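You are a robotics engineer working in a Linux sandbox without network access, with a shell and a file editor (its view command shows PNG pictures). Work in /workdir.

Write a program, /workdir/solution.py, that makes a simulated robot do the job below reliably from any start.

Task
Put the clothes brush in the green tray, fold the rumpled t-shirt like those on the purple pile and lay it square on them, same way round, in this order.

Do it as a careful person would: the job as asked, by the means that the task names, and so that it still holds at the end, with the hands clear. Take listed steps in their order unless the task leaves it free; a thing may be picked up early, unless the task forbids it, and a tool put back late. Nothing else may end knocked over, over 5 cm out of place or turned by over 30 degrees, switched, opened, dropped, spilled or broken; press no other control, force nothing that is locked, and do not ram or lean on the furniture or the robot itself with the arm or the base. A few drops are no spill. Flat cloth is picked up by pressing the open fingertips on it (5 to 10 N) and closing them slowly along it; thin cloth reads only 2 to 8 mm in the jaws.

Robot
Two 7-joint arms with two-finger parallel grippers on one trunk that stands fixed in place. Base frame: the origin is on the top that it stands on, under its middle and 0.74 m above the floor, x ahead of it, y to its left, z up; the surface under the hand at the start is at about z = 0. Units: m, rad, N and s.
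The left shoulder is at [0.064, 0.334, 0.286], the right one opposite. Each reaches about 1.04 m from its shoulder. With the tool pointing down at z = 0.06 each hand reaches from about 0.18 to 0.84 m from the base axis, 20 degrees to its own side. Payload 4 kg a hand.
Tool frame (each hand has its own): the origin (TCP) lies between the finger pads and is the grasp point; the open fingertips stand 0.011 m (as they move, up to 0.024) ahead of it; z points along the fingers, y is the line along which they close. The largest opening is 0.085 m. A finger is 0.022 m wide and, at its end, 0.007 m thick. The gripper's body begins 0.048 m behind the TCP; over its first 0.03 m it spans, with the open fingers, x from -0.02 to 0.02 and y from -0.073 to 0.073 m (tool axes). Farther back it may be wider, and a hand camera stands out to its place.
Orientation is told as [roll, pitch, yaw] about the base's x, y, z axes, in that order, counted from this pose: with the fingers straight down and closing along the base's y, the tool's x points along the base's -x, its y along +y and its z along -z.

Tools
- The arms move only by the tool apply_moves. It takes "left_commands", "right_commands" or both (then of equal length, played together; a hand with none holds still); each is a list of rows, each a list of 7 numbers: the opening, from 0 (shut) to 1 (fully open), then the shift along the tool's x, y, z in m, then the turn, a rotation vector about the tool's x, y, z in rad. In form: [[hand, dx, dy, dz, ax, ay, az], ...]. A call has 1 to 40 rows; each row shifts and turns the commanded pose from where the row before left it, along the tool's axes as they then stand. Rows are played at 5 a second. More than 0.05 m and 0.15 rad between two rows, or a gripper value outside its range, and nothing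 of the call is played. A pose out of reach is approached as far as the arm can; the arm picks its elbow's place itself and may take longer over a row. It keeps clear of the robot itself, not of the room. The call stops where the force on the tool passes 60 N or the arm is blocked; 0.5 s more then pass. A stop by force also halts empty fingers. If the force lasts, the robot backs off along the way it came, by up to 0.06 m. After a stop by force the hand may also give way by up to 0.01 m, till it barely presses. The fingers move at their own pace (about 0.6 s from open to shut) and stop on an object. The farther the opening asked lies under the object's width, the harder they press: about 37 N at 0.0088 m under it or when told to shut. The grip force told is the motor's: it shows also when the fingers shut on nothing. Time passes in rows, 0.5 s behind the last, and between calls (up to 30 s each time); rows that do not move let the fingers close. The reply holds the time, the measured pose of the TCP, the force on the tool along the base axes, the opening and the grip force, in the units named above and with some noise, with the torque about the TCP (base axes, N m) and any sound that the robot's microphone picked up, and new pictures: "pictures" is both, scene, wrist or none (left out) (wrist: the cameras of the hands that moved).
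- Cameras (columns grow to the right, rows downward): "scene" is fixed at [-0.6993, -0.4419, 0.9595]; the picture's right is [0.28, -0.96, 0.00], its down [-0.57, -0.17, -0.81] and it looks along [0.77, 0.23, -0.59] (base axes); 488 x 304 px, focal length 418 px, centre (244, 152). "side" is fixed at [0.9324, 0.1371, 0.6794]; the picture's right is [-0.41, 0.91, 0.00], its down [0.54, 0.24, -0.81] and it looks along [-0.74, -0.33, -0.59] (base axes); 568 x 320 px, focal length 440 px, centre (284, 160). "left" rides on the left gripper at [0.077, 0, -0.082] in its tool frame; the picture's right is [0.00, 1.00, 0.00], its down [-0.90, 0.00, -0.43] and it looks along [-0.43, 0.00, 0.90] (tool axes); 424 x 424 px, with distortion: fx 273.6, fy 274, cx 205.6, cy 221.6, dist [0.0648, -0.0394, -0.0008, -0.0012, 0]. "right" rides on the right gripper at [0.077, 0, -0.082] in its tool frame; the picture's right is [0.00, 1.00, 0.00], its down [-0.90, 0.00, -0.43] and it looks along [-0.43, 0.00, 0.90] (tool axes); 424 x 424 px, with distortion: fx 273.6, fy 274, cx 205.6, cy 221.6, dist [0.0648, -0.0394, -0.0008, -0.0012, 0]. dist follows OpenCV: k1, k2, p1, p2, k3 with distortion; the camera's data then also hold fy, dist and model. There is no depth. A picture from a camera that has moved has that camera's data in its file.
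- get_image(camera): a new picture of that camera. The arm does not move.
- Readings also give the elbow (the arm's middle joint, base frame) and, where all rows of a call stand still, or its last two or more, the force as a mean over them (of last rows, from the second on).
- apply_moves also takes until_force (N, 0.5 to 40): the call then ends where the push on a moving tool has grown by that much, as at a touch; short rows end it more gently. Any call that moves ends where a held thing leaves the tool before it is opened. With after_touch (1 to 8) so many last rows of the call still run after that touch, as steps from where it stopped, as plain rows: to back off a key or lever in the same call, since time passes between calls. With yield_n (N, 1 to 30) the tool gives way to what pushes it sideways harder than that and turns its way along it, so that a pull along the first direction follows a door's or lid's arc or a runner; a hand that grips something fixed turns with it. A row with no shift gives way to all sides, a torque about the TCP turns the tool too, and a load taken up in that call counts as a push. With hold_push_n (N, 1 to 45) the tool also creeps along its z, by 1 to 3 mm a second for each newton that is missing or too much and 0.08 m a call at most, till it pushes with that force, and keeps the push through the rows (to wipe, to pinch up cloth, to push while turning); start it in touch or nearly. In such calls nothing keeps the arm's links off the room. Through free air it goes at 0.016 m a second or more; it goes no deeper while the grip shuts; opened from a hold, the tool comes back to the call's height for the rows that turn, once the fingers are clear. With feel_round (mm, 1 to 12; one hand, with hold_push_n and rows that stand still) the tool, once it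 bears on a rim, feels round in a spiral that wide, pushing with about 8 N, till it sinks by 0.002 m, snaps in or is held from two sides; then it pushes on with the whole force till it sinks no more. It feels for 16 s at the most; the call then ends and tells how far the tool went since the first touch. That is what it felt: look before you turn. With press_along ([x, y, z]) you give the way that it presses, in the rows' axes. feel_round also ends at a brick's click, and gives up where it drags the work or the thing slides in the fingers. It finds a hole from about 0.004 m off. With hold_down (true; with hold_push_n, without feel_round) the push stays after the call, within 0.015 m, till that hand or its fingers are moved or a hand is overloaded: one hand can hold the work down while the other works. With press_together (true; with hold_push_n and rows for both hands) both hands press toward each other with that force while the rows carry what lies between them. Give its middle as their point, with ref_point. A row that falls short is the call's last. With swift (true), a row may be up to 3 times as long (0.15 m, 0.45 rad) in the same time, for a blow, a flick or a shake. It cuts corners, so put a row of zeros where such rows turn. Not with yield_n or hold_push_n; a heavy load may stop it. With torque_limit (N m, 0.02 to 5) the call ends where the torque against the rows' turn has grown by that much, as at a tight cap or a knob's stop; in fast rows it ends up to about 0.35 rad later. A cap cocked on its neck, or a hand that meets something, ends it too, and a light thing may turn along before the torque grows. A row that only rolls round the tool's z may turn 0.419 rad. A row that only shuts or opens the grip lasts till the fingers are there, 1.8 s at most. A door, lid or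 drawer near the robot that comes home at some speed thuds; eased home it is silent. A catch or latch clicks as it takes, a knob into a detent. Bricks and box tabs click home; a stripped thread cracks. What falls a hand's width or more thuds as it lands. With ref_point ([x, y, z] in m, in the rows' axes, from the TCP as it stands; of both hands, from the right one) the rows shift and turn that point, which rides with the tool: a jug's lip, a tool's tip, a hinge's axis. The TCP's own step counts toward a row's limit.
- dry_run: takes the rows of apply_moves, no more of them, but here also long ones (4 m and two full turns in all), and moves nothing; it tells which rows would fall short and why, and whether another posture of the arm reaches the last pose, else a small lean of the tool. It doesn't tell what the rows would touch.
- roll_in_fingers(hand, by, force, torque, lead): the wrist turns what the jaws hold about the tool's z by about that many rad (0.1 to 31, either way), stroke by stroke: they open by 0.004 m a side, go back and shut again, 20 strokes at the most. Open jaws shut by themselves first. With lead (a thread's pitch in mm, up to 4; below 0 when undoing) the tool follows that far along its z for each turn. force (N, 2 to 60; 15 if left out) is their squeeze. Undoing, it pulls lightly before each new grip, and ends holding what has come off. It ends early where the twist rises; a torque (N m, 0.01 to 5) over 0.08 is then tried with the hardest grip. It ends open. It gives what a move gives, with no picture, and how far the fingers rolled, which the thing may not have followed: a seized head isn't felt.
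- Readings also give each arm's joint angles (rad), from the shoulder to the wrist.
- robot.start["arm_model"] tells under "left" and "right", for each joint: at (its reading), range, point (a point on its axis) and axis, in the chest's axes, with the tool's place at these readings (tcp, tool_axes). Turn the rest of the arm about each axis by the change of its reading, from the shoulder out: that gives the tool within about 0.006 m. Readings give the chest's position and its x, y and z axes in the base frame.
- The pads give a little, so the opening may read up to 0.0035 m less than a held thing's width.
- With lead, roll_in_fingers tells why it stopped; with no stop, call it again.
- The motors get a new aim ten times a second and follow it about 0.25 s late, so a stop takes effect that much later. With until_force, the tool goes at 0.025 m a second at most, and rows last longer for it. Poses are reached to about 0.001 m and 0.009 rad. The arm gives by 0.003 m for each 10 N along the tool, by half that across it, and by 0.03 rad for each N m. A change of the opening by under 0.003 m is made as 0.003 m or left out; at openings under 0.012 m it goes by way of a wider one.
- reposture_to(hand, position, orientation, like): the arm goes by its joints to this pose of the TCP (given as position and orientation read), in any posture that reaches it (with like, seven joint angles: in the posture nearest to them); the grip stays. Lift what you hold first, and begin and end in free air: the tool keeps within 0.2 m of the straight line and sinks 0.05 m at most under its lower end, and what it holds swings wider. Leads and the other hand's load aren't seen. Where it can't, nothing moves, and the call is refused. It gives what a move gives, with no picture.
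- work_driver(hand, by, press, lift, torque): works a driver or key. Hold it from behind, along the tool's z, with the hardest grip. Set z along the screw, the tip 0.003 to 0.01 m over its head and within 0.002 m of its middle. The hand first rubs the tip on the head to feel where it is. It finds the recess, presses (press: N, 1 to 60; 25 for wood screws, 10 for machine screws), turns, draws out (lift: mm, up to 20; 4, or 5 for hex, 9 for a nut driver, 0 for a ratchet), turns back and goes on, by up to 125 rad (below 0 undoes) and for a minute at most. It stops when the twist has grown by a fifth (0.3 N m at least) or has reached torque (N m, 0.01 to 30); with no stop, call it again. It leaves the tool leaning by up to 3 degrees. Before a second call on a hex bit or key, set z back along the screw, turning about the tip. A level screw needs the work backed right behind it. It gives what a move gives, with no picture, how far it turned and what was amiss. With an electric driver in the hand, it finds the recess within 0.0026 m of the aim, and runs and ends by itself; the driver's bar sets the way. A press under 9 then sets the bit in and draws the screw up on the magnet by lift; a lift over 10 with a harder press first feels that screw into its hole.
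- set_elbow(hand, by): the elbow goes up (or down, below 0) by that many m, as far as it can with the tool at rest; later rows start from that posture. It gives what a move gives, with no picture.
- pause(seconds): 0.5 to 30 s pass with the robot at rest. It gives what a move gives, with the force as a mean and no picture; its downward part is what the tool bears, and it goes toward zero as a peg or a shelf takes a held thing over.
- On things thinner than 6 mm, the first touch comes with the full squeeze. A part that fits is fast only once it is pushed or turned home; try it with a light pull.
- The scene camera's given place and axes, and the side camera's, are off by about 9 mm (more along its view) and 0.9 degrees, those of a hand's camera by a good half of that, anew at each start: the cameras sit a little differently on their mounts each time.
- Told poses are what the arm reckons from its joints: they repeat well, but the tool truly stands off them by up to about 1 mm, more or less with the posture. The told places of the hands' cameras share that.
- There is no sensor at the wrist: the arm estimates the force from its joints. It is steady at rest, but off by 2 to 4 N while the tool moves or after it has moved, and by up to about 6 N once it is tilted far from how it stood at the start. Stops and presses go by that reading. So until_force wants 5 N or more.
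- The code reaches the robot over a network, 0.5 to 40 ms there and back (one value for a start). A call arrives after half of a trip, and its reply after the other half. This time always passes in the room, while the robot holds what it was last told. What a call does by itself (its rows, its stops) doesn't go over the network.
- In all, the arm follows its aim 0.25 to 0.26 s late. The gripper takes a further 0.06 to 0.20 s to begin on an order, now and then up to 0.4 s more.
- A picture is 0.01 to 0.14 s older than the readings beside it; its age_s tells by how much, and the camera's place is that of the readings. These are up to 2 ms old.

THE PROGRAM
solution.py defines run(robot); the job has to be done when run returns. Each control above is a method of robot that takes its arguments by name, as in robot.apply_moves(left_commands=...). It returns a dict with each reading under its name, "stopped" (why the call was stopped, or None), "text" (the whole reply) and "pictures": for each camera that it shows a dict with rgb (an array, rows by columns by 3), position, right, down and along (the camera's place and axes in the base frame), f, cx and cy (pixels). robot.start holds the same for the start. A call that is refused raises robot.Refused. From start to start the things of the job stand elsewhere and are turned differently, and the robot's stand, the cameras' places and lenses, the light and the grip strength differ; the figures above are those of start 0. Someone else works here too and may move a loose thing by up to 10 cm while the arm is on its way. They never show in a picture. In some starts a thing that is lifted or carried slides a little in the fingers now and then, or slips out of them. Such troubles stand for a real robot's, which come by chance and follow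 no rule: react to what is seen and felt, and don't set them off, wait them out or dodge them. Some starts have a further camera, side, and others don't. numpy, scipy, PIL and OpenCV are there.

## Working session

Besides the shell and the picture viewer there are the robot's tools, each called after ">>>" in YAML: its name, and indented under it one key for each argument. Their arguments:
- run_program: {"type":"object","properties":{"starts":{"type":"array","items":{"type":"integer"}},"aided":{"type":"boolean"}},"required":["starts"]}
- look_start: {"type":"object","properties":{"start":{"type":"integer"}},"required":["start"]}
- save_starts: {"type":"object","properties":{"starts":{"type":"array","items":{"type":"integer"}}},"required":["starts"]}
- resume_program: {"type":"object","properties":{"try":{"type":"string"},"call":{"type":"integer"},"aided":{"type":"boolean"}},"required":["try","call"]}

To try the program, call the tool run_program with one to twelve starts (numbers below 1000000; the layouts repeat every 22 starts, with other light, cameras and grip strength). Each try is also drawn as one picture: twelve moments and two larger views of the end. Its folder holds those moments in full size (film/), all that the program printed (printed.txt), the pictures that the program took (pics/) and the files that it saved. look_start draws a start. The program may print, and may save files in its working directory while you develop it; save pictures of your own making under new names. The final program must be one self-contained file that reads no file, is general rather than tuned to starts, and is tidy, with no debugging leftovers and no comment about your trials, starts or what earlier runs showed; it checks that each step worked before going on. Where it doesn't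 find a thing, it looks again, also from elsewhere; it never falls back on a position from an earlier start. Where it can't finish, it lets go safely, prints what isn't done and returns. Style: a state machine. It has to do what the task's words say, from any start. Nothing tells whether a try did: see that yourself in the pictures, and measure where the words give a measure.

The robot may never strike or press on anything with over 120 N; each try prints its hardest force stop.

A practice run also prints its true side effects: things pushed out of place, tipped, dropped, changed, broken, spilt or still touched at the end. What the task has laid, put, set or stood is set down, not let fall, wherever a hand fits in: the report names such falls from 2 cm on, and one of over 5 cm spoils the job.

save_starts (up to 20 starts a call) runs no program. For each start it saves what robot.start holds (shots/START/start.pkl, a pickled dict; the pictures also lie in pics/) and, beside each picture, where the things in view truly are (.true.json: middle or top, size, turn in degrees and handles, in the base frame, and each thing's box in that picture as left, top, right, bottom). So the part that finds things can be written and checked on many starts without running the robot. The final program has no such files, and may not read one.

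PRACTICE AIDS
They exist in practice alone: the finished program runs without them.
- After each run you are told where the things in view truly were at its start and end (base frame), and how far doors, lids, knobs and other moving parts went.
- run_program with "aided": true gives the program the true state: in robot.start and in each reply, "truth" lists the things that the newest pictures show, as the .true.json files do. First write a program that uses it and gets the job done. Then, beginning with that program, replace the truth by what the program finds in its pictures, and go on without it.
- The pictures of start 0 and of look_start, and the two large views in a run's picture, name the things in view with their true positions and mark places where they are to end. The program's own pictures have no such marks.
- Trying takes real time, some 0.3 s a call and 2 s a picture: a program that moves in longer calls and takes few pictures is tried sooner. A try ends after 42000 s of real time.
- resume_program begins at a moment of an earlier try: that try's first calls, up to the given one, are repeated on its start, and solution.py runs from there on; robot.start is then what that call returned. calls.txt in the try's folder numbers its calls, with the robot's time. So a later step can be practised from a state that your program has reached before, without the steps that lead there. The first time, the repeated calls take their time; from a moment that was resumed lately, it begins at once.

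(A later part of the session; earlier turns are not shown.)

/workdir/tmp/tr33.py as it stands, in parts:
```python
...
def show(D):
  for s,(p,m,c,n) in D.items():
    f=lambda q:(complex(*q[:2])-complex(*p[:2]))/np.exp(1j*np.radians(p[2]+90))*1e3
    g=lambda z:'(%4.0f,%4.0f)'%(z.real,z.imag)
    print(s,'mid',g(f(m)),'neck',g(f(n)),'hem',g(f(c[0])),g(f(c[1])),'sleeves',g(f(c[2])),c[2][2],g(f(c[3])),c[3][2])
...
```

View /workdir/tmp/m.png

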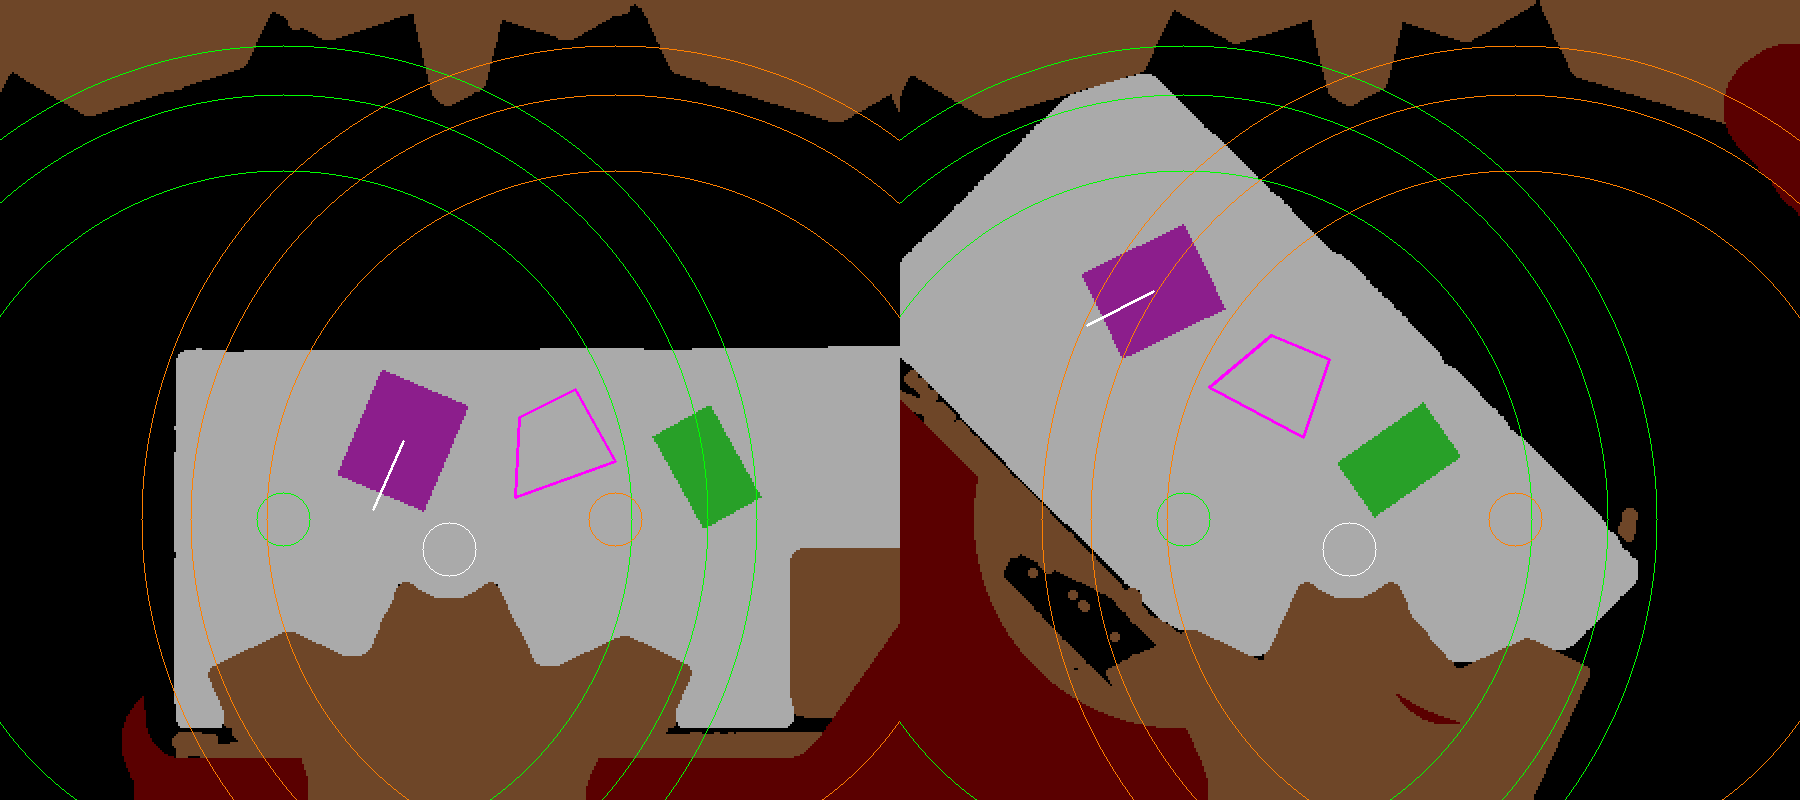

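>>> run_program:
  starts: [288,289,291,292,293,298,299,300,302,306]

```text
start 288: the program ran to its end; ended at 742 s after 305 calls; force stops 0; side effects: none; picture: runs/043_start288/film.png
truly, at the start (base frame, m): clothes brush middle [0.223, -0.047, 0.079], turned 161.0 degrees; green tray top [0.67, -0.448, 0.004], turned 169.0 degrees; small t-shirt middle [0.483, -0.168, 0.026], its own corners (two of the hem, then the upper outer ends) [[0.464, -0.173, 0.001], [0.525, -0.2, 0.001], [0.564, -0.217, 0.005], [0.386, -0.145, 0.001]], the middle of its top edge [0.548, -0.262, 0.001], 24% lying open; green tray middle [0.67, -0.448, 0.013], turned 169.0 degrees; folded school t-shirt middle [0.218, -0.038, 0.052], turned 149.0 degrees; folded school t-shirt middle [0.212, -0.041, 0.031], turned 150.0 degrees; folded school t-shirt middle [0.215, -0.05, 0.01], turned 147.0 degrees
truly, at the end (base frame, m): clothes brush middle [0.667, -0.441, 0.021], turned -10.0 degrees; green tray top [0.67, -0.448, 0.004], turned 169.0 degrees; small t-shirt middle [0.222, -0.031, 0.075], its own corners (two of the hem, then the upper outer ends) [[0.213, -0.14, 0.064], [0.147, -0.094, 0.065], [0.213, -0.084, 0.076], [0.156, -0.024, 0.071]], the middle of its top edge [0.162, -0.129, 0.064], 25% lying open
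Spreading the shirt again: the side folds are off
Done.

start 289: the program ran to its end; ended at 244 s after 127 calls; force stops 0; side effects: none; picture: runs/043_start289/film.png
truly, at the start (base frame, m): clothes brush middle [0.209, 0.086, 0.079], turned 78.0 degrees; green tray top [0.164, -0.516, 0.004], turned 119.0 degrees; small t-shirt middle [0.205, -0.221, 0.026], its own corners (two of the hem, then the upper outer ends) [[0.187, -0.216, 0.001], [0.223, -0.272, 0.001], [0.247, -0.307, 0.005], [0.136, -0.15, 0.001]], the middle of its top edge [0.21, -0.336, 0.001], 24% lying open; green tray middle [0.164, -0.516, 0.013], turned 119.0 degrees; folded school t-shirt middle [0.217, 0.092, 0.052], turned 67.0 degrees; folded school t-shirt middle [0.218, 0.098, 0.031], turned 68.0 degrees; folded school t-shirt middle [0.211, 0.093, 0.01], turned 65.0 degrees
truly, at the end (base frame, m): clothes brush middle [0.159, -0.515, 0.021], turned -59.0 degrees; green tray top [0.164, -0.516, 0.004], turned 119.0 degrees; small t-shirt middle [0.205, -0.221, 0.026], its own corners (two of the hem, then the upper outer ends) [[0.187, -0.216, 0.001], [0.223, -0.272, 0.001], [0.247, -0.307, 0.005], [0.136, -0.15, 0.001]], the middle of its top edge [0.21, -0.336, 0.001], 24% lying open
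No room was found to fold the shirt in.
No room was found to fold the shirt in.
No room was found to fold the shirt in.
Not done: fold the t-shirt; lay it on the pile

start 291: the program ran to its end; ended at 572 s after 242 calls; force stops 0; side effects: none; picture: runs/043_start291/film.png
truly, at the start (base frame, m): clothes brush middle [0.542, 0.419, 0.079], turned 54.0 degrees; green tray top [0.203, -0.077, 0.004], turned 10.0 degrees; small t-shirt middle [0.475, 0.169, 0.026], its own corners (two of the hem, then the upper outer ends) [[0.463, 0.184, 0.001], [0.461, 0.117, 0.001], [0.46, 0.075, 0.005], [0.459, 0.266, 0.001]], the middle of its top edge [0.413, 0.072, 0.001], 24% lying open; folded school t-shirt middle [0.551, 0.422, 0.052], turned 42.0 degrees; folded school t-shirt middle [0.555, 0.43, 0.031], turned 43.0 degrees; folded school t-shirt middle [0.549, 0.431, 0.01], turned 40.0 degrees; green tray middle [0.203, -0.077, 0.013], turned 10.0 degrees
truly, at the end (base frame, m): clothes brush middle [0.204, -0.072, 0.021], turned 10.0 degrees; green tray top [0.203, -0.077, 0.004], turned 10.0 degrees; small t-shirt middle [0.555, 0.41, 0.077], its own corners (two of the hem, then the upper outer ends) [[0.498, 0.466, 0.069], [0.524, 0.498, 0.069], [0.531, 0.446, 0.078], [0.527, 0.409, 0.085]], the middle of its top edge [0.481, 0.503, 0.064], 27% lying open
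take_brush: stopped in row 4 (left hand): the held thing left the tool; the commanded pose is now the measured one
take_brush: stopped in row 4 (left hand): the held thing left the tool; the commanded pose is now the measured one
Done.

start 292: the program ran to its end; ended at 875 s after 344 calls; force stops 0; side effects: none; picture: runs/043_start292/film.png
truly, at the start (base frame, m): clothes brush middle [0.266, -0.056, 0.079], turned 152.0 degrees; green tray top [0.627, -0.449, 0.004], turned 152.0 degrees; small t-shirt middle [0.451, -0.155, 0.026], its own corners (two of the hem, then the upper outer ends) [[0.434, -0.165, 0.001], [0.5, -0.176, 0.001], [0.541, -0.183, 0.005], [0.352, -0.157, 0.001]], the middle of its top edge [0.538, -0.23, 0.001], 24% lying open; folded school t-shirt middle [0.262, -0.047, 0.052], turned 140.0 degrees; green tray middle [0.627, -0.449, 0.013], turned 152.0 degrees; folded school t-shirt middle [0.256, -0.05, 0.031], turned 141.0 degrees; folded school t-shirt middle [0.256, -0.057, 0.01], turned 139.0 degrees
truly, at the end (base frame, m): clothes brush middle [0.629, -0.445, 0.021], turned -28.0 degrees; green tray top [0.627, -0.449, 0.004], turned 152.0 degrees; small t-shirt middle [0.264, -0.043, 0.078], its own corners (two of the hem, then the upper outer ends) [[0.253, -0.104, 0.064], [0.185, -0.09, 0.065], [0.208, -0.06, 0.073], [0.254, -0.115, 0.078]], the middle of its top edge [0.179, -0.134, 0.06], 27% lying open
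Done.

start 293: the program ran to its end; ended at 781 s after 324 calls; force stops 0; side effects: none; picture: runs/043_start293/film.png
truly, at the start (base frame, m): clothes brush middle [0.219, -0.055, 0.079], turned 130.0 degrees; green tray top [0.657, -0.485, 0.004], turned 143.0 degrees; small t-shirt middle [0.418, -0.279, 0.026], its own corners (two of the hem, then the upper outer ends) [[0.4, -0.28, 0.001], [0.453, -0.32, 0.001], [0.488, -0.344, 0.005], [0.329, -0.237, 0.001]], the middle of its top edge [0.464, -0.385, 0.001], 24% lying open; green tray middle [0.657, -0.485, 0.013], turned 143.0 degrees; folded school t-shirt middle [0.219, -0.045, 0.052], turned 118.0 degrees; folded school t-shirt middle [0.211, -0.038, 0.031], turned 119.0 degrees; folded school t-shirt middle [0.211, -0.047, 0.01], turned 117.0 degrees
truly, at the end (base frame, m): clothes brush middle [0.658, -0.488, 0.021], turned -38.0 degrees; green tray top [0.657, -0.485, 0.004], turned 143.0 degrees; small t-shirt middle [0.224, -0.036, 0.077], its own corners (two of the hem, then the upper outer ends) [[0.156, -0.106, 0.068], [0.141, -0.065, 0.077], [0.173, -0.026, 0.095], [0.198, -0.069, 0.074]], the middle of its top edge [0.129, -0.097, 0.064], 25% lying open
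The shirt does not lie neatly on the pile.
Done.

start 298: the program ran to its end; ended at 1456 s after 587 calls; force stops 0; side effects: none; picture: runs/043_start298/film.png
truly, at the start (base frame, m): clothes brush middle [0.269, -0.048, 0.079], turned 120.0 degrees; green tray top [0.629, -0.447, 0.004], turned 127.0 degrees; small t-shirt middle [0.49, -0.291, 0.026], its own corners (two of the hem, then the upper outer ends) [[0.478, -0.306, 0.001], [0.544, -0.293, 0.001], [0.585, -0.285, 0.005], [0.398, -0.328, 0.001]], the middle of its top edge [0.598, -0.33, 0.001], 24% lying open; green tray middle [0.629, -0.447, 0.013], turned 127.0 degrees; folded school t-shirt middle [0.271, -0.038, 0.052], turned 108.0 degrees; folded school t-shirt middle [0.27, -0.034, 0.031], turned 109.0 degrees; folded school t-shirt middle [0.266, -0.041, 0.01], turned 107.0 degrees
truly, at the end (base frame, m): clothes brush middle [0.63, -0.446, 0.021], turned 127.0 degrees; green tray top [0.629, -0.447, 0.004], turned 127.0 degrees; small t-shirt middle [0.282, -0.032, 0.075], its own corners (two of the hem, then the upper outer ends) [[0.208, -0.101, 0.065], [0.188, -0.035, 0.065], [0.238, -0.023, 0.073], [0.278, -0.08, 0.091]], the middle of its top edge [0.161, -0.055, 0.064], 26% lying open
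The shirt does not lie neatly on the pile.
Done.

start 299: the program ran to its end; ended at 667 s after 279 calls; force stops 0; side effects: none; picture: runs/043_start299/film.png
truly, at the start (base frame, m): clothes brush middle [0.222, -0.071, 0.079], turned 154.0 degrees; green tray top [0.741, -0.501, 0.004], turned 116.0 degrees; small t-shirt middle [0.442, -0.294, 0.026], its own corners (two of the hem, then the upper outer ends) [[0.425, -0.302, 0.001], [0.488, -0.321, 0.001], [0.529, -0.332, 0.005], [0.343, -0.285, 0.001]], the middle of its top edge [0.52, -0.378, 0.001], 24% lying open; folded school t-shirt middle [0.217, -0.062, 0.052], turned 142.0 degrees; folded school t-shirt middle [0.212, -0.066, 0.031], turned 143.0 degrees; folded school t-shirt middle [0.213, -0.073, 0.01], turned 141.0 degrees
truly, at the end (base frame, m): clothes brush middle [0.74, -0.5, 0.021], turned -64.0 degrees; green tray top [0.742, -0.501, 0.004], turned 116.0 degrees; small t-shirt middle [0.224, -0.061, 0.076], its own corners (two of the hem, then the upper outer ends) [[0.187, -0.151, 0.068], [0.145, -0.115, 0.067], [0.19, -0.078, 0.075], [0.236, -0.127, 0.09]], the middle of its top edge [0.151, -0.155, 0.063], 26% lying open
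draw_out: stopped in row 9 (right hand): the held thing left the tool; the commanded pose is now the measured one
Done.

start 300: the program ran to its end; ended at 1127 s after 466 calls; force stops 0; side effects: none; picture: runs/043_start300/film.png
truly, at the start (base frame, m): clothes brush middle [0.505, 0.391, 0.079], turned 38.0 degrees; green tray top [0.178, -0.1, 0.004], turned 35.0 degrees; small t-shirt middle [0.327, 0.144, 0.026], its own corners (two of the hem, then the upper outer ends) [[0.319, 0.162, 0.001], [0.302, 0.097, 0.001], [0.291, 0.056, 0.005], [0.333, 0.243, 0.001]], the middle of its top edge [0.245, 0.064, 0.001], 24% lying open; folded school t-shirt middle [0.515, 0.391, 0.052], turned 26.0 degrees; folded school t-shirt middle [0.522, 0.398, 0.031], turned 27.0 degrees; folded school t-shirt middle [0.513, 0.398, 0.01], turned 25.0 degrees; green tray middle [0.178, -0.1, 0.013], turned 35.0 degrees
truly, at the end (base frame, m): clothes brush middle [0.181, -0.096, 0.021], turned 35.0 degrees; green tray top [0.178, -0.1, 0.004], turned 35.0 degrees; small t-shirt middle [0.521, 0.384, 0.076], its own corners (two of the hem, then the upper outer ends) [[0.46, 0.441, 0.07], [0.506, 0.482, 0.07], [0.548, 0.444, 0.081], [0.495, 0.434, 0.078]], the middle of its top edge [0.477, 0.492, 0.064], 25% lying open
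The shirt does not lie neatly on the pile.
Done.

start 302: the program ran to its end; ended at 621 s after 244 calls; force stops 0; side effects: none; picture: runs/043_start302/film.png
truly, at the start (base frame, m): clothes brush middle [0.235, -0.526, 0.079], turned -68.0 degrees; green tray top [0.192, 0.122, 0.004], turned -123.0 degrees; small t-shirt middle [0.142, -0.143, 0.026], its own corners (two of the hem, then the upper outer ends) [[0.159, -0.15, 0.001], [0.13, -0.09, 0.001], [0.111, -0.053, 0.005], [0.202, -0.221, 0.001]], the middle of its top edge [0.15, -0.028, 0.001], 24% lying open; folded school t-shirt middle [0.232, -0.536, 0.052], turned -79.0 degrees; folded school t-shirt middle [0.239, -0.536, 0.031], turned -78.0 degrees; folded school t-shirt middle [0.243, -0.529, 0.01], turned -81.0 degrees
truly, at the end (base frame, m): clothes brush middle [0.19, 0.126, 0.021], turned -124.0 degrees; green tray top [0.192, 0.122, 0.004], turned -123.0 degrees; small t-shirt middle [0.223, -0.529, 0.076], its own corners (two of the hem, then the upper outer ends) [[0.297, -0.47, 0.073], [0.307, -0.545, 0.07], [0.276, -0.515, 0.066], [0.222, -0.497, 0.089]], the middle of its top edge [0.341, -0.501, 0.063], 27% lying open; folded school t-shirt middle [0.232, -0.536, 0.052], turned -79.0 degrees; folded school t-shirt middle [0.239, -0.537, 0.031], turned -78.0 degrees
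Done.

start 306: the program ran to its end; ended at 693 s after 284 calls; force stops 0; side effects: none; picture: runs/043_start306/film.png
truly, at the start (base frame, m): clothes brush middle [0.221, -0.482, 0.079], turned -74.0 degrees; green tray top [0.204, 0.148, 0.004], turned -102.0 degrees; small t-shirt middle [0.185, -0.098, 0.026], its own corners (two of the hem, then the upper outer ends) [[0.202, -0.105, 0.001], [0.17, -0.047, 0.001], [0.149, -0.01, 0.005], [0.249, -0.174, 0.001]], the middle of its top edge [0.188, 0.017, 0.001], 24% lying open; folded school t-shirt middle [0.218, -0.491, 0.052], turned -86.0 degrees; folded school t-shirt middle [0.224, -0.494, 0.031], turned -85.0 degrees; folded school t-shirt middle [0.229, -0.489, 0.01], turned -88.0 degrees
truly, at the end (base frame, m): clothes brush middle [0.205, 0.151, 0.021], turned 78.0 degrees; green tray top [0.204, 0.148, 0.004], turned -102.0 degrees; small t-shirt middle [0.203, -0.486, 0.077], its own corners (two of the hem, then the upper outer ends) [[0.284, -0.459, 0.064], [0.284, -0.501, 0.075], [0.245, -0.501, 0.083], [0.241, -0.466, 0.08]], the middle of its top edge [0.323, -0.482, 0.064], 26% lying open; folded school t-shirt middle [0.218, -0.491, 0.052], turned -86.0 degrees; folded school t-shirt middle [0.224, -0.494, 0.031], turned -85.0 degrees
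Done.
```

```bash
cd /workdir && cat tmp/tr42.py && cat tmp/endview.py && cat tmp/t_meas.py && cat tmp/t_all.py && cat tmp/ba.py
```

```text
import sys; sys.path.insert(0,'/workdir/tmp')
from tr33 import show
D={264:((0.279,-0.515,-106),(0.264,-0.513,0.078),[[0.36,-0.522,0.068],[0.329,-0.547,0.068],[0.307,-0.55,0.097],[0.309,-0.496,0.071]],[0.38,-0.534]),
265:((0.242,-0.006,-63),(0.228,-0.013,0.076),[[0.312,0.043,0.073],[0.332,-0.01,0.073],[0.289,-0.035,0.087],[0.258,0.016,0.076]],[0.322,0.047]),
268:((0.674,0.391,25),(0.681,0.38,0.075),[[0.62,0.456,0.07],[0.673,0.49,0.064],[0.706,0.438,0.082],[0.667,0.421,0.08]],[0.623,0.479]),
272:((0.537,0.422,15),(0.536,0.41,0.076),[[0.466,0.492,0.069],[0.532,0.51,0.076],[0.54,0.452,0.081],[0.512,0.45,0.077]],[0.492,0.51]),
273:((0.579,0.373,52),(0.59,0.372,0.077),[[0.495,0.421,0.064],[0.534,0.442,0.072],[0.513,0.365,0.075],[0.571,0.398,0.08]],[0.494,0.442]),
274:((0.183,-0.544,-76),(0.171,-0.543,0.077),[[0.244,-0.48,0.067],[0.247,-0.536,0.074],[0.22,-0.536,0.075],[0.167,-0.492,0.091]],[0.288,-0.517]),
275:((0.249,-0.107,119),(0.257,-0.106,0.077),[[0.19,-0.169,0.064],[0.182,-0.132,0.066],[0.215,-0.127,0.083],[0.203,-0.083,0.073]],[0.158,-0.173]),
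279:((0.687,0.389,38),(0.695,0.382,0.075),[[0.596,0.427,0.066],[0.679,0.47,0.071],[0.672,0.42,0.067],[0.653,0.38,0.081]],[0.632,0.486]),
281:((0.565,0.411,78),(0.573,0.411,0.077),[[0.471,0.386,0.07],[0.492,0.428,0.075],[0.523,0.46,0.085],[0.53,0.408,0.08]],[0.459,0.425]),
282:((0.273,-0.414,-123),(0.265,-0.414,0.076),[[0.338,-0.447,0.066],[0.336,-0.479,0.07],[0.27,-0.428,0.092],[0.289,-0.435,0.075]],[0.366,-0.472]),
283:((0.222,0.026,-113),(0.216,0.037,0.078),[[0.297,0.018,0.071],[0.283,0.011,0.069],[0.26,0.002,0.082],[0.265,0.066,0.091]],[0.331,-0.015]),
285:((0.514,0.494,51),(0.515,0.48,0.077),[[0.414,0.516,0.067],[0.457,0.55,0.071],[0.497,0.518,0.08],[0.488,0.467,0.094]],[0.42,0.543])}
if __name__=='__main__': show(D)
import sys,glob,json,cv2,numpy as np,importlib
sys.path[:0]=['/workdir/tmp','/workdir/dev']
run,mod=sys.argv[1:3]; D=importlib.import_module(mod).D; ims=[]
for s,(p,m,c,n) in D.items():
    f=[f for f in sorted(glob.glob(f'/workdir/runs/{run}_start{s}/pics/*.json'),key=lambda f:int(f.split('/')[-1].split('_')[0])) if 'left' in f or 'right' in f][-1]
    J=json.load(open(f)); im=cv2.imread(f[:-4]+'png'); N=380; size=.34; t=np.linspace(-size/2,size/2,N)
    al=np.exp(1j*np.radians(p[2]+90)); z=complex(*p[:2])+al*(-t[:,None]-1j*t[None,:])
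    P=np.stack([z.real,z.imag,np.full(z.shape,.068)],-1)-J['position']; o=P@np.array([J['right'],J['down'],J['along']]).T
    uv=cv2.projectPoints(o.reshape(-1,3),np.zeros(3),np.zeros(3),np.array([[J['f'],0,J['cx']],[0,J['fy'],J['cy']],[0,0,1]]),np.array(J['dist'],float))[0].reshape(N,N,2).astype('f4')
    r=cv2.remap(im,uv[...,0],uv[...,1],cv2.INTER_CUBIC); r=np.uint8(255*(r/255.)**.75)
    for mg,col in((0,(0,255,255)),(.015,(0,0,255))):
        a,b=(.189/2+mg)/size,(.229/2+mg)/size; cv2.rectangle(r,(round((.5-a)*(N-1)),round((.5-b)*(N-1))),(round((.5+a)*(N-1)),round((.5+b)*(N-1))),col,1)
    cv2.putText(r,str(s),(4,N-8),0,.6,(0,0,0),2); ims.append(r)
ims+=[np.zeros_like(ims[0])]*(-len(ims)%4)
cv2.imwrite(f'/workdir/tmp/end{run}.png',np.vstack([np.hstack(ims[i:i+4]) for i in range(0,len(ims),4)]))
src=open('/workdir/tmp/t_wedge.py').read(); exec(src[:src.rindex("if __name__")])
for n,v,b,pile in pairs():
    if '_' in n or int(n)<int(sys.argv[1]): continue
    A,B=sides(v,pile,PILE_HEIGHT+.006),sides(b,pile,PILE_HEIGHT-.003); A=ndimage.median_filter(A,(1,3)); g=A.max(1)-np.quantile(B,.75,axis=1)
    e=lambda m:np.quantile(dot(pile.along,GRID[m]-pile.centre),[.002,.998]); ea,eb=e(stack_in(v,pile,.008)),e(stack_in(b,pile,-.003)&pile.mask(.02))
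    print(n,'beyond pile L/R',np.round(1e3*g),'ends fold/collar',np.round(1e3*(ea-eb)*[-1,1]),'length',round(1e3*np.ptp(ea)),'pile',round(1e3*np.ptp(eb)),'moved %.3f'%np.linalg.norm(v.position-b.position))
src=open('/workdir/tmp/t_wedge.py').read(); exec(src[:src.rindex("if __name__")]); exec(open('/workdir/dev/src/60_job.py').read())
run=sys.argv[1]; ims=[]
for s,(p,*_) in importlib.import_module('tr'+run[1:]).D.items():
    F=[f for f in sorted(glob.glob(f'/workdir/runs/{run}_start{s}/pics/*.json'),key=lambda f:int(f.split('/')[-1].split('_')[0])) if 'left' in f or 'right' in f]
    P=np.array([json.load(open(f))['position'] for f in F]); K=[k for k in range(len(F)-3) if abs(P[k,2]-.5)<.01 and np.linalg.norm(P[k]-P[k+3])<.004]
    for k in K:
        b,v=fview(F[k]),fview(F[k+3]); pile,_=find_pile([b],complex(*p[:2])); pp=print_on(pile,b.from_above(PILE_HEIGHT)); pile=replace(pile,centre=pile.centre+1j*pile.along*(cross(pile.along,pp-pile.centre)-EMBLEM_ASIDE))
        j=Job.__new__(Job); j.site=Site(); j.site.pile=pile; j.pile_mask=stack_in(b,pile,.004)&pile.mask(.03); j.pile_print=pp
        c=collar_aside(v,pile); g=flanks(stack_in(v,pile,.012),pile)-flanks(j.pile_mask,pile)-[c/2,-c/2]; sh=(print_on(pile,v.from_above(PILE_HEIGHT+.024))-pp)/pile.along
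        t='%s j%.0f c%.0f s%.0f f%.2f'%(s,1e3*g.max(),1e3*c,1e3*sh.real,j.untidiness(v)); print(t,'yaw err %.1f'%np.degrees(np.angle(pile.along/np.exp(1j*np.radians(p[2]+90)))))
        if len(K)>1: ims.append(tile(v,pile,t))
ims+=[0*ims[0]]*(-len(ims)%6); cv2.imwrite('/workdir/tmp/wedge.png',np.vstack([np.hstack(ims[i:i+6]) for i in range(0,len(ims),6)]))
import sys,glob,json,cv2,numpy as np,importlib
sys.path[:0]=['/workdir/tmp','/workdir/dev']
run,mod=sys.argv[1:3]; D=importlib.import_module(mod).D; rows=[]
def rect(f,p,h):
    J=json.load(open(f)); im=cv2.imread(f[:-4]+'png'); N=450; size=.30; t=np.linspace(-size/2,size/2,N)
    al=np.exp(1j*np.radians(p[2]+90)); z=complex(*p[:2])+al*(-t[:,None]-1j*t[None,:])
    P=np.stack([z.real,z.imag,np.full(z.shape,h)],-1)-J['position']; o=P@np.array([J['right'],J['down'],J['along']]).T
    uv=cv2.projectPoints(o.reshape(-1,3),np.zeros(3),np.zeros(3),np.array([[J['f'],0,J['cx']],[0,J['fy'],J['cy']],[0,0,1]]),np.array(J['dist'],float))[0].reshape(N,N,2).astype('f4')
    r=cv2.remap(im,uv[...,0],uv[...,1],cv2.INTER_CUBIC); r=np.uint8(255*(r/255.)**.7)
    for k in range(-14,15): x=round((.5+k*.01/size)*(N-1)); cv2.line(r,(x,0),(x,14 if k%5==0 else 7),(0,0,0)); cv2.line(r,(x,148),(x,152),(0,255,255))
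    cam=(complex(*J['position'][:2])-complex(*p[:2]))/al
    cv2.putText(r,'%s %s cam %.2f %.2f %.2f'%(s,f.split('/')[-1][:-5],cam.real,cam.imag,J['position'][2]),(4,N-8),0,.5,(0,0,0),1); return r
for s in map(int,sys.argv[3:]):
    p=D[s][0]; F=[f for f in sorted(glob.glob(f'/workdir/runs/{run}_start{s}/pics/*.json'),key=lambda f:int(f.split('/')[-1].split('_')[0])) if 'left' in f or 'right' in f]
    end=cv2.imread(sorted(glob.glob(f'/workdir/runs/{run}_start{s}/film/*.png'))[-1]); 
    film=cv2.imread(f'/workdir/runs/{run}_start{s}/film.png')[600:,:640]
    rows.append(np.hstack([rect(F[-4],p,.062),rect(F[-1],p,.066),cv2.resize(film,(720,450),interpolation=cv2.INTER_CUBIC)]))
cv2.imwrite('/workdir/tmp/ba.png',np.vstack(rows))
```

```bash
cd /workdir && cat > tmp/tr43.py <<'E'
import sys; sys.path.insert(0,'/workdir/tmp')
from tr33 import show
D={288:((0.218,-0.038,149),(0.222,-0.031,0.075),[[0.213,-0.14,0.064],[0.147,-0.094,0.065],[0.213,-0.084,0.076],[0.156,-0.024,0.071]],[0.162,-0.129]),
291:((0.551,0.422,42),(0.555,0.41,0.077),[[0.498,0.466,0.069],[0.524,0.498,0.069],[0.531,0.446,0.078],[0.527,0.409,0.085]],[0.481,0.503]),
292:((0.262,-0.047,140),(0.264,-0.043,0.078),[[0.253,-0.104,0.064],[0.185,-0.09,0.065],[0.208,-0.06,0.073],[0.254,-0.115,0.078]],[0.179,-0.134]),
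293:((0.219,-0.045,118),(0.224,-0.036,0.077),[[0.156,-0.106,0.068],[0.141,-0.065,0.077],[0.173,-0.026,0.095],[0.198,-0.069,0.074]],[0.129,-0.097]),
298:((0.271,-0.038,108),(0.282,-0.032,0.075),[[0.208,-0.101,0.065],[0.188,-0.035,0.065],[0.238,-0.023,0.073],[0.278,-0.08,0.091]],[0.161,-0.055]),
299:((0.217,-0.062,142),(0.224,-0.061,0.076),[[0.187,-0.151,0.068],[0.145,-0.115,0.067],[0.19,-0.078,0.075],[0.236,-0.127,0.09]],[0.151,-0.155]),
300:((0.515,0.391,26),(0.521,0.384,0.076),[[0.46,0.441,0.07],[0.506,0.482,0.07],[0.548,0.444,0.081],[0.495,0.434,0.078]],[0.477,0.492]),
302:((0.232,-0.536,-79),(0.223,-0.529,0.076),[[0.297,-0.47,0.073],[0.307,-0.545,0.07],[0.276,-0.515,0.066],[0.222,-0.497,0.089]],[0.341,-0.501]),
306:((0.218,-0.491,-86),(0.203,-0.486,0.077),[[0.284,-0.459,0.064],[0.284,-0.501,0.075],[0.245,-0.501,0.083],[0.241,-0.466,0.08]],[0.323,-0.482])}
if __name__=='__main__': show(D)
E
python3 tmp/tr43.py; python3 tmp/endview.py 043 tr43; grep -n "def pairs" -A14 tmp/t_wedge.py; python3 tmp/t_all.py 043
```

```text
288 mid (  -8,  -0) neck ( 107,  -1) hem (  90,  48) (  85, -32) sleeves (  42,  19) 0.076 (  20, -60) 0.071
291 mid ( -12,   5) neck ( 107,  -2) hem (  68,  10) (  75, -31) sleeves (  31,  -1) 0.078 (   6,  27) 0.085
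292 mid (  -4,  -1) neck ( 120,  -8) hem (  49,  30) (  82, -31) sleeves (  45, -33) 0.073 (  57,  38) 0.078
293 mid (  -9,  -6) neck ( 104,   4) hem (  84,  24) (  78, -19) sleeves (  32, -38) 0.095 (  30,  11) 0.074
298 mid ( -12,  -2) neck ( 110, -18) hem (  79,  40) (  78, -29) sleeves (  27, -24) 0.073 (   6,  42) 0.091
299 mid (  -5,   5) neck ( 114,   5) hem (  89,  31) (  86, -24) sleeves (  29, -11) 0.075 (  40,  55) 0.09
300 mid (  -9,  -2) neck ( 107, -10) hem (  69,  28) (  86, -32) sleeves (  33, -53) 0.081 (  47,  -1) 0.078
302 mid (  -7,   9) neck ( 114,  14) hem (  76,  52) (  72, -23) sleeves (  47,  12) 0.066 (  -2,  40) 0.089
306 mid ( -15,   6) neck ( 105,   2) hem (  68,  27) (  65, -15) sleeves (  26, -12) 0.083 (  25,  23) 0.08
7:def pairs():
8-    out=[]
9-    for f in sorted(glob.glob('/workdir/runs/0[34]*_start*/p_*after.pkl')):
10-        if f[14:17] not in('033','034','040'): continue
11-        view,pile=pview(f); b,_=pview([g for g in sorted(glob.glob(f[:f.rindex('/')]+'/p_*before.pkl')) if g<f][-1]); out.append((f[23:26]+f[28:31],view,b,pile))
12-    for run in('041','042','043'):
13-      if os.path.exists(f'/workdir/tmp/tr{run[1:]}.py'):
14-        for s,(p,*_) in importlib.import_module('tr'+run[1:]).D.items():
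15-            F=[f for f in sorted(glob.glob(f'/workdir/runs/{run}_start{s}/pics/*.json'),key=lambda f:int(f.split('/')[-1].split('_')[0])) if 'left' in f or 'right' in f]
16-            b,v=fview(F[-4]),fview(F[-1]); pile,_=find_pile([b],complex(*p[:2])); pp=print_on(pile,b.from_above(PILE_HEIGHT))
17-            out.append((str(s),v,b,replace(pile,centre=pile.centre+1j*pile.along*(cross(pile.along,pp-pile.centre)-EMBLEM_ASIDE))))
18-    return out
19-def old(view,b,pile):
20-    pm=stack_in(b,pile)&pile.mask(0.03); pp=print_on(pile,b.from_above(PILE_HEIGHT)); stack, emblem = stack_in(view, pile), print_on(pile, view.from_above(PILE_HEIGHT + 0.024))
21-    beyond = np.sort(outside(pile.mask()) * (stack & (outside(pm) > 0.004)), axis=None)[-5]; width = np.ptp(np.quantile(cross(pile.along, GRID[stack]), [0.001, 0.999])); sh=(emblem-pp)/pile.along
288 j-0 c-2 s8 f0.67 yaw err 0.3
291 j3 c-4 s14 f0.70 yaw err 1.0
292 j4 c-10 s18 f0.67 yaw err 1.1
293 j-3 c-2 s12 f1.01 yaw err 0.8
293 j1 c2 s2 f0.87 yaw err 0.7
298 j11 c-4 s6 f0.99 yaw err 0.4
298 j5 c-18 s11 f0.78 yaw err 0.9
299 j0 c2 s3 f0.77 yaw err 1.8
300 j18 c14 s9 f1.65 yaw err 0.8
300 j3 c-10 s16 f0.64 yaw err 0.4
302 j7 c16 s21 f0.72 yaw err 0.3
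306 j3 c4 s11 f0.42 yaw err 0.7
```

View /workdir/tmp/end043.png

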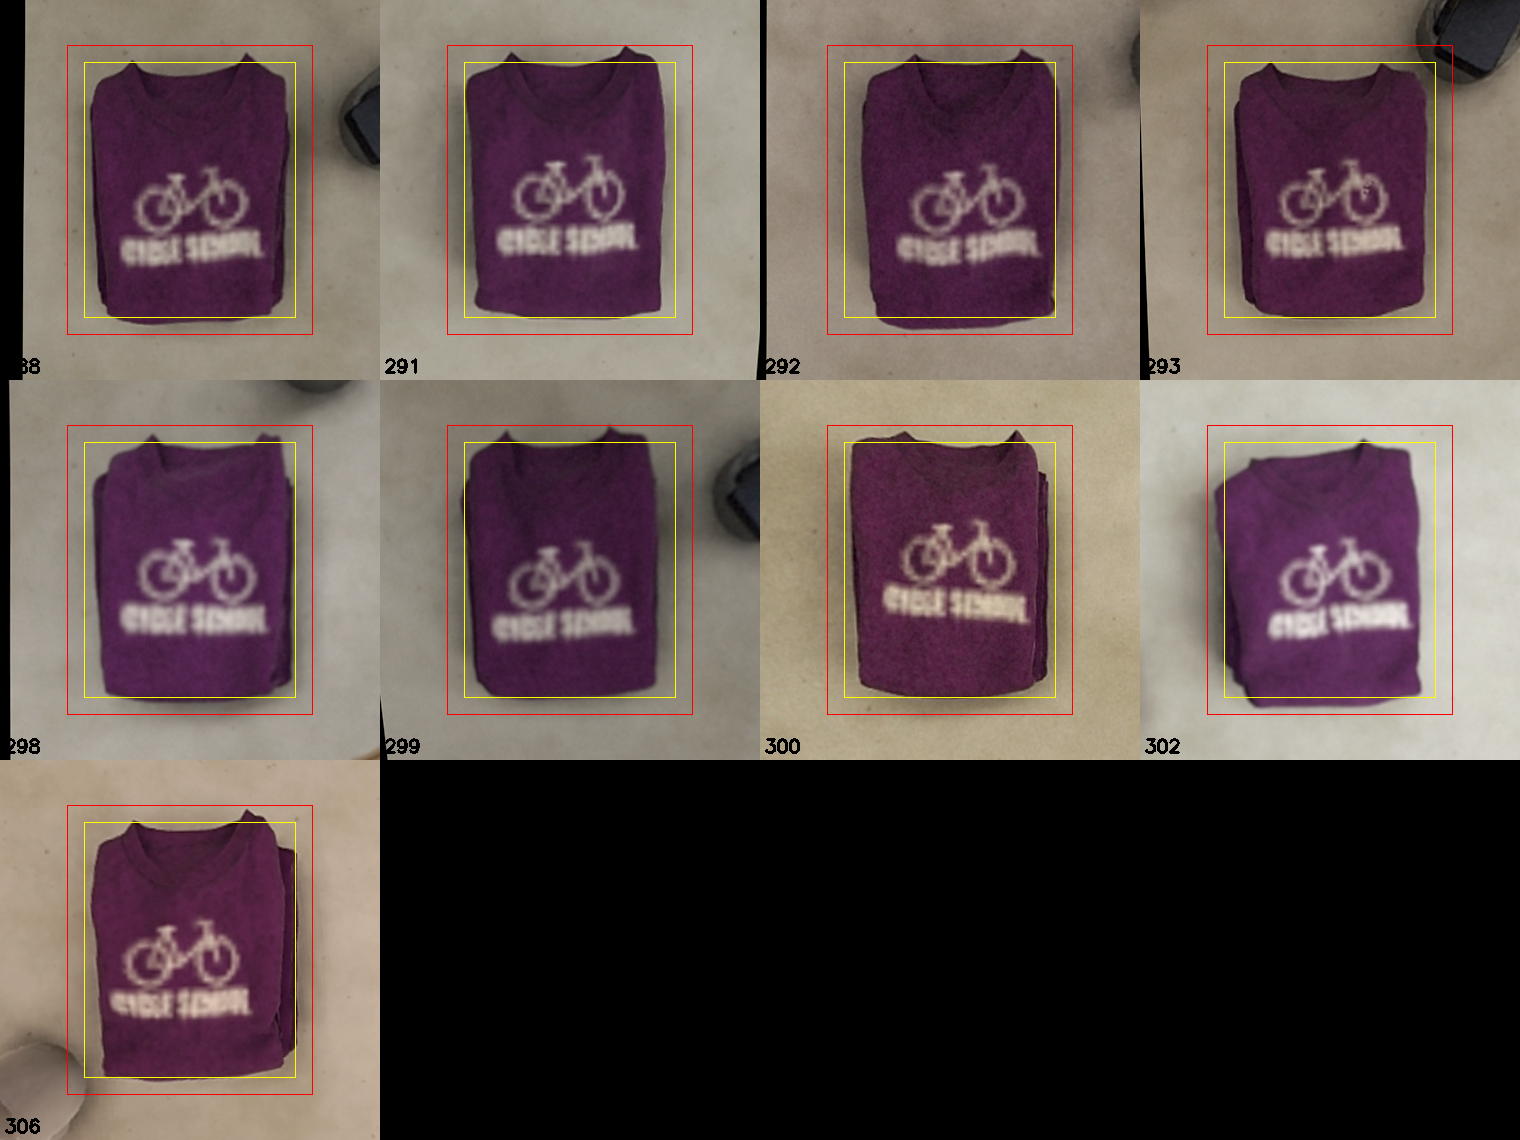

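```bash
cd /workdir && python3 tmp/t_meas.py 286; python3 tmp/ba.py 043 tr43 302 298 293; grep -n -i -E "thud|left the tool|sound" runs/043_start*/calls.txt | cut -c1-260; sed -n 44,90p runs/043_start291/calls.txt | cut -c1-200
```

```text
288 beyond pile L/R [-1.  3.] ends fold/collar [ 7. 12.] length 229 pile 210 moved 0.001
291 beyond pile L/R [ 4. -1.] ends fold/collar [10. 12.] length 231 pile 210 moved 0.000
292 beyond pile L/R [1. 2.] ends fold/collar [10. 17.] length 237 pile 210 moved 0.000
293 beyond pile L/R [-1.  2.] ends fold/collar [ 5. 11.] length 219 pile 203 moved 0.001
298 beyond pile L/R [-4.  1.] ends fold/collar [ 8. 12.] length 230 pile 210 moved 0.001
299 beyond pile L/R [-30.  -1.] ends fold/collar [ 5. 20.] length 232 pile 207 moved 0.001
300 beyond pile L/R [-1. -1.] ends fold/collar [ 7. 12.] length 229 pile 209 moved 0.001
302 beyond pile L/R [9. 0.] ends fold/collar [ 9. 14.] length 226 pile 203 moved 0.000
306 beyond pile L/R [6. 0.] ends fold/collar [10.  9.] length 227 pile 209 moved 0.001
44 84.2 s get_image
45 89.3 s reposture_to
46 90.2 s apply_moves
47 90.2 s get_image
48 91.4 s apply_moves
49 93.5 s apply_moves
50 95.2 s apply_moves
51 96.6 s apply_moves
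52 97.7 s apply_moves
53 102.7 s reposture_to
54 103.7 s apply_moves
55 103.7 s get_image
56 108.8 s reposture_to
57 109.9 s apply_moves
58 110.0 s get_image
59 111.1 s apply_moves
60 113.3 s apply_moves
61 114.4 s apply_moves
62 116.5 s apply_moves
63 120.8 s reposture_to
64 122.3 s apply_moves
65 123.4 s apply_moves
66 123.5 s get_image
67 124.8 s apply_moves
68 127.0 s apply_moves
69 127.9 s apply_moves
70 129.4 s apply_moves
71 133.0 s reposture_to
72 136.5 s reposture_to
73 142.1 s reposture_to
74 143.0 s apply_moves
75 143.0 s get_image
76 148.8 s reposture_to
77 153.2 s reposture_to
78 154.3 s apply_moves
79 154.4 s get_image
80 188.5 s reposture_to
81 190.2 s apply_moves
82 190.2 s get_image
83 191.4 s apply_moves
84 193.6 s apply_moves
85 196.7 s apply_moves
86 199.2 s apply_moves
87 205.5 s apply_moves
88 207.4 s apply_moves
89 208.3 s apply_moves
90 209.4 s apply_moves
```

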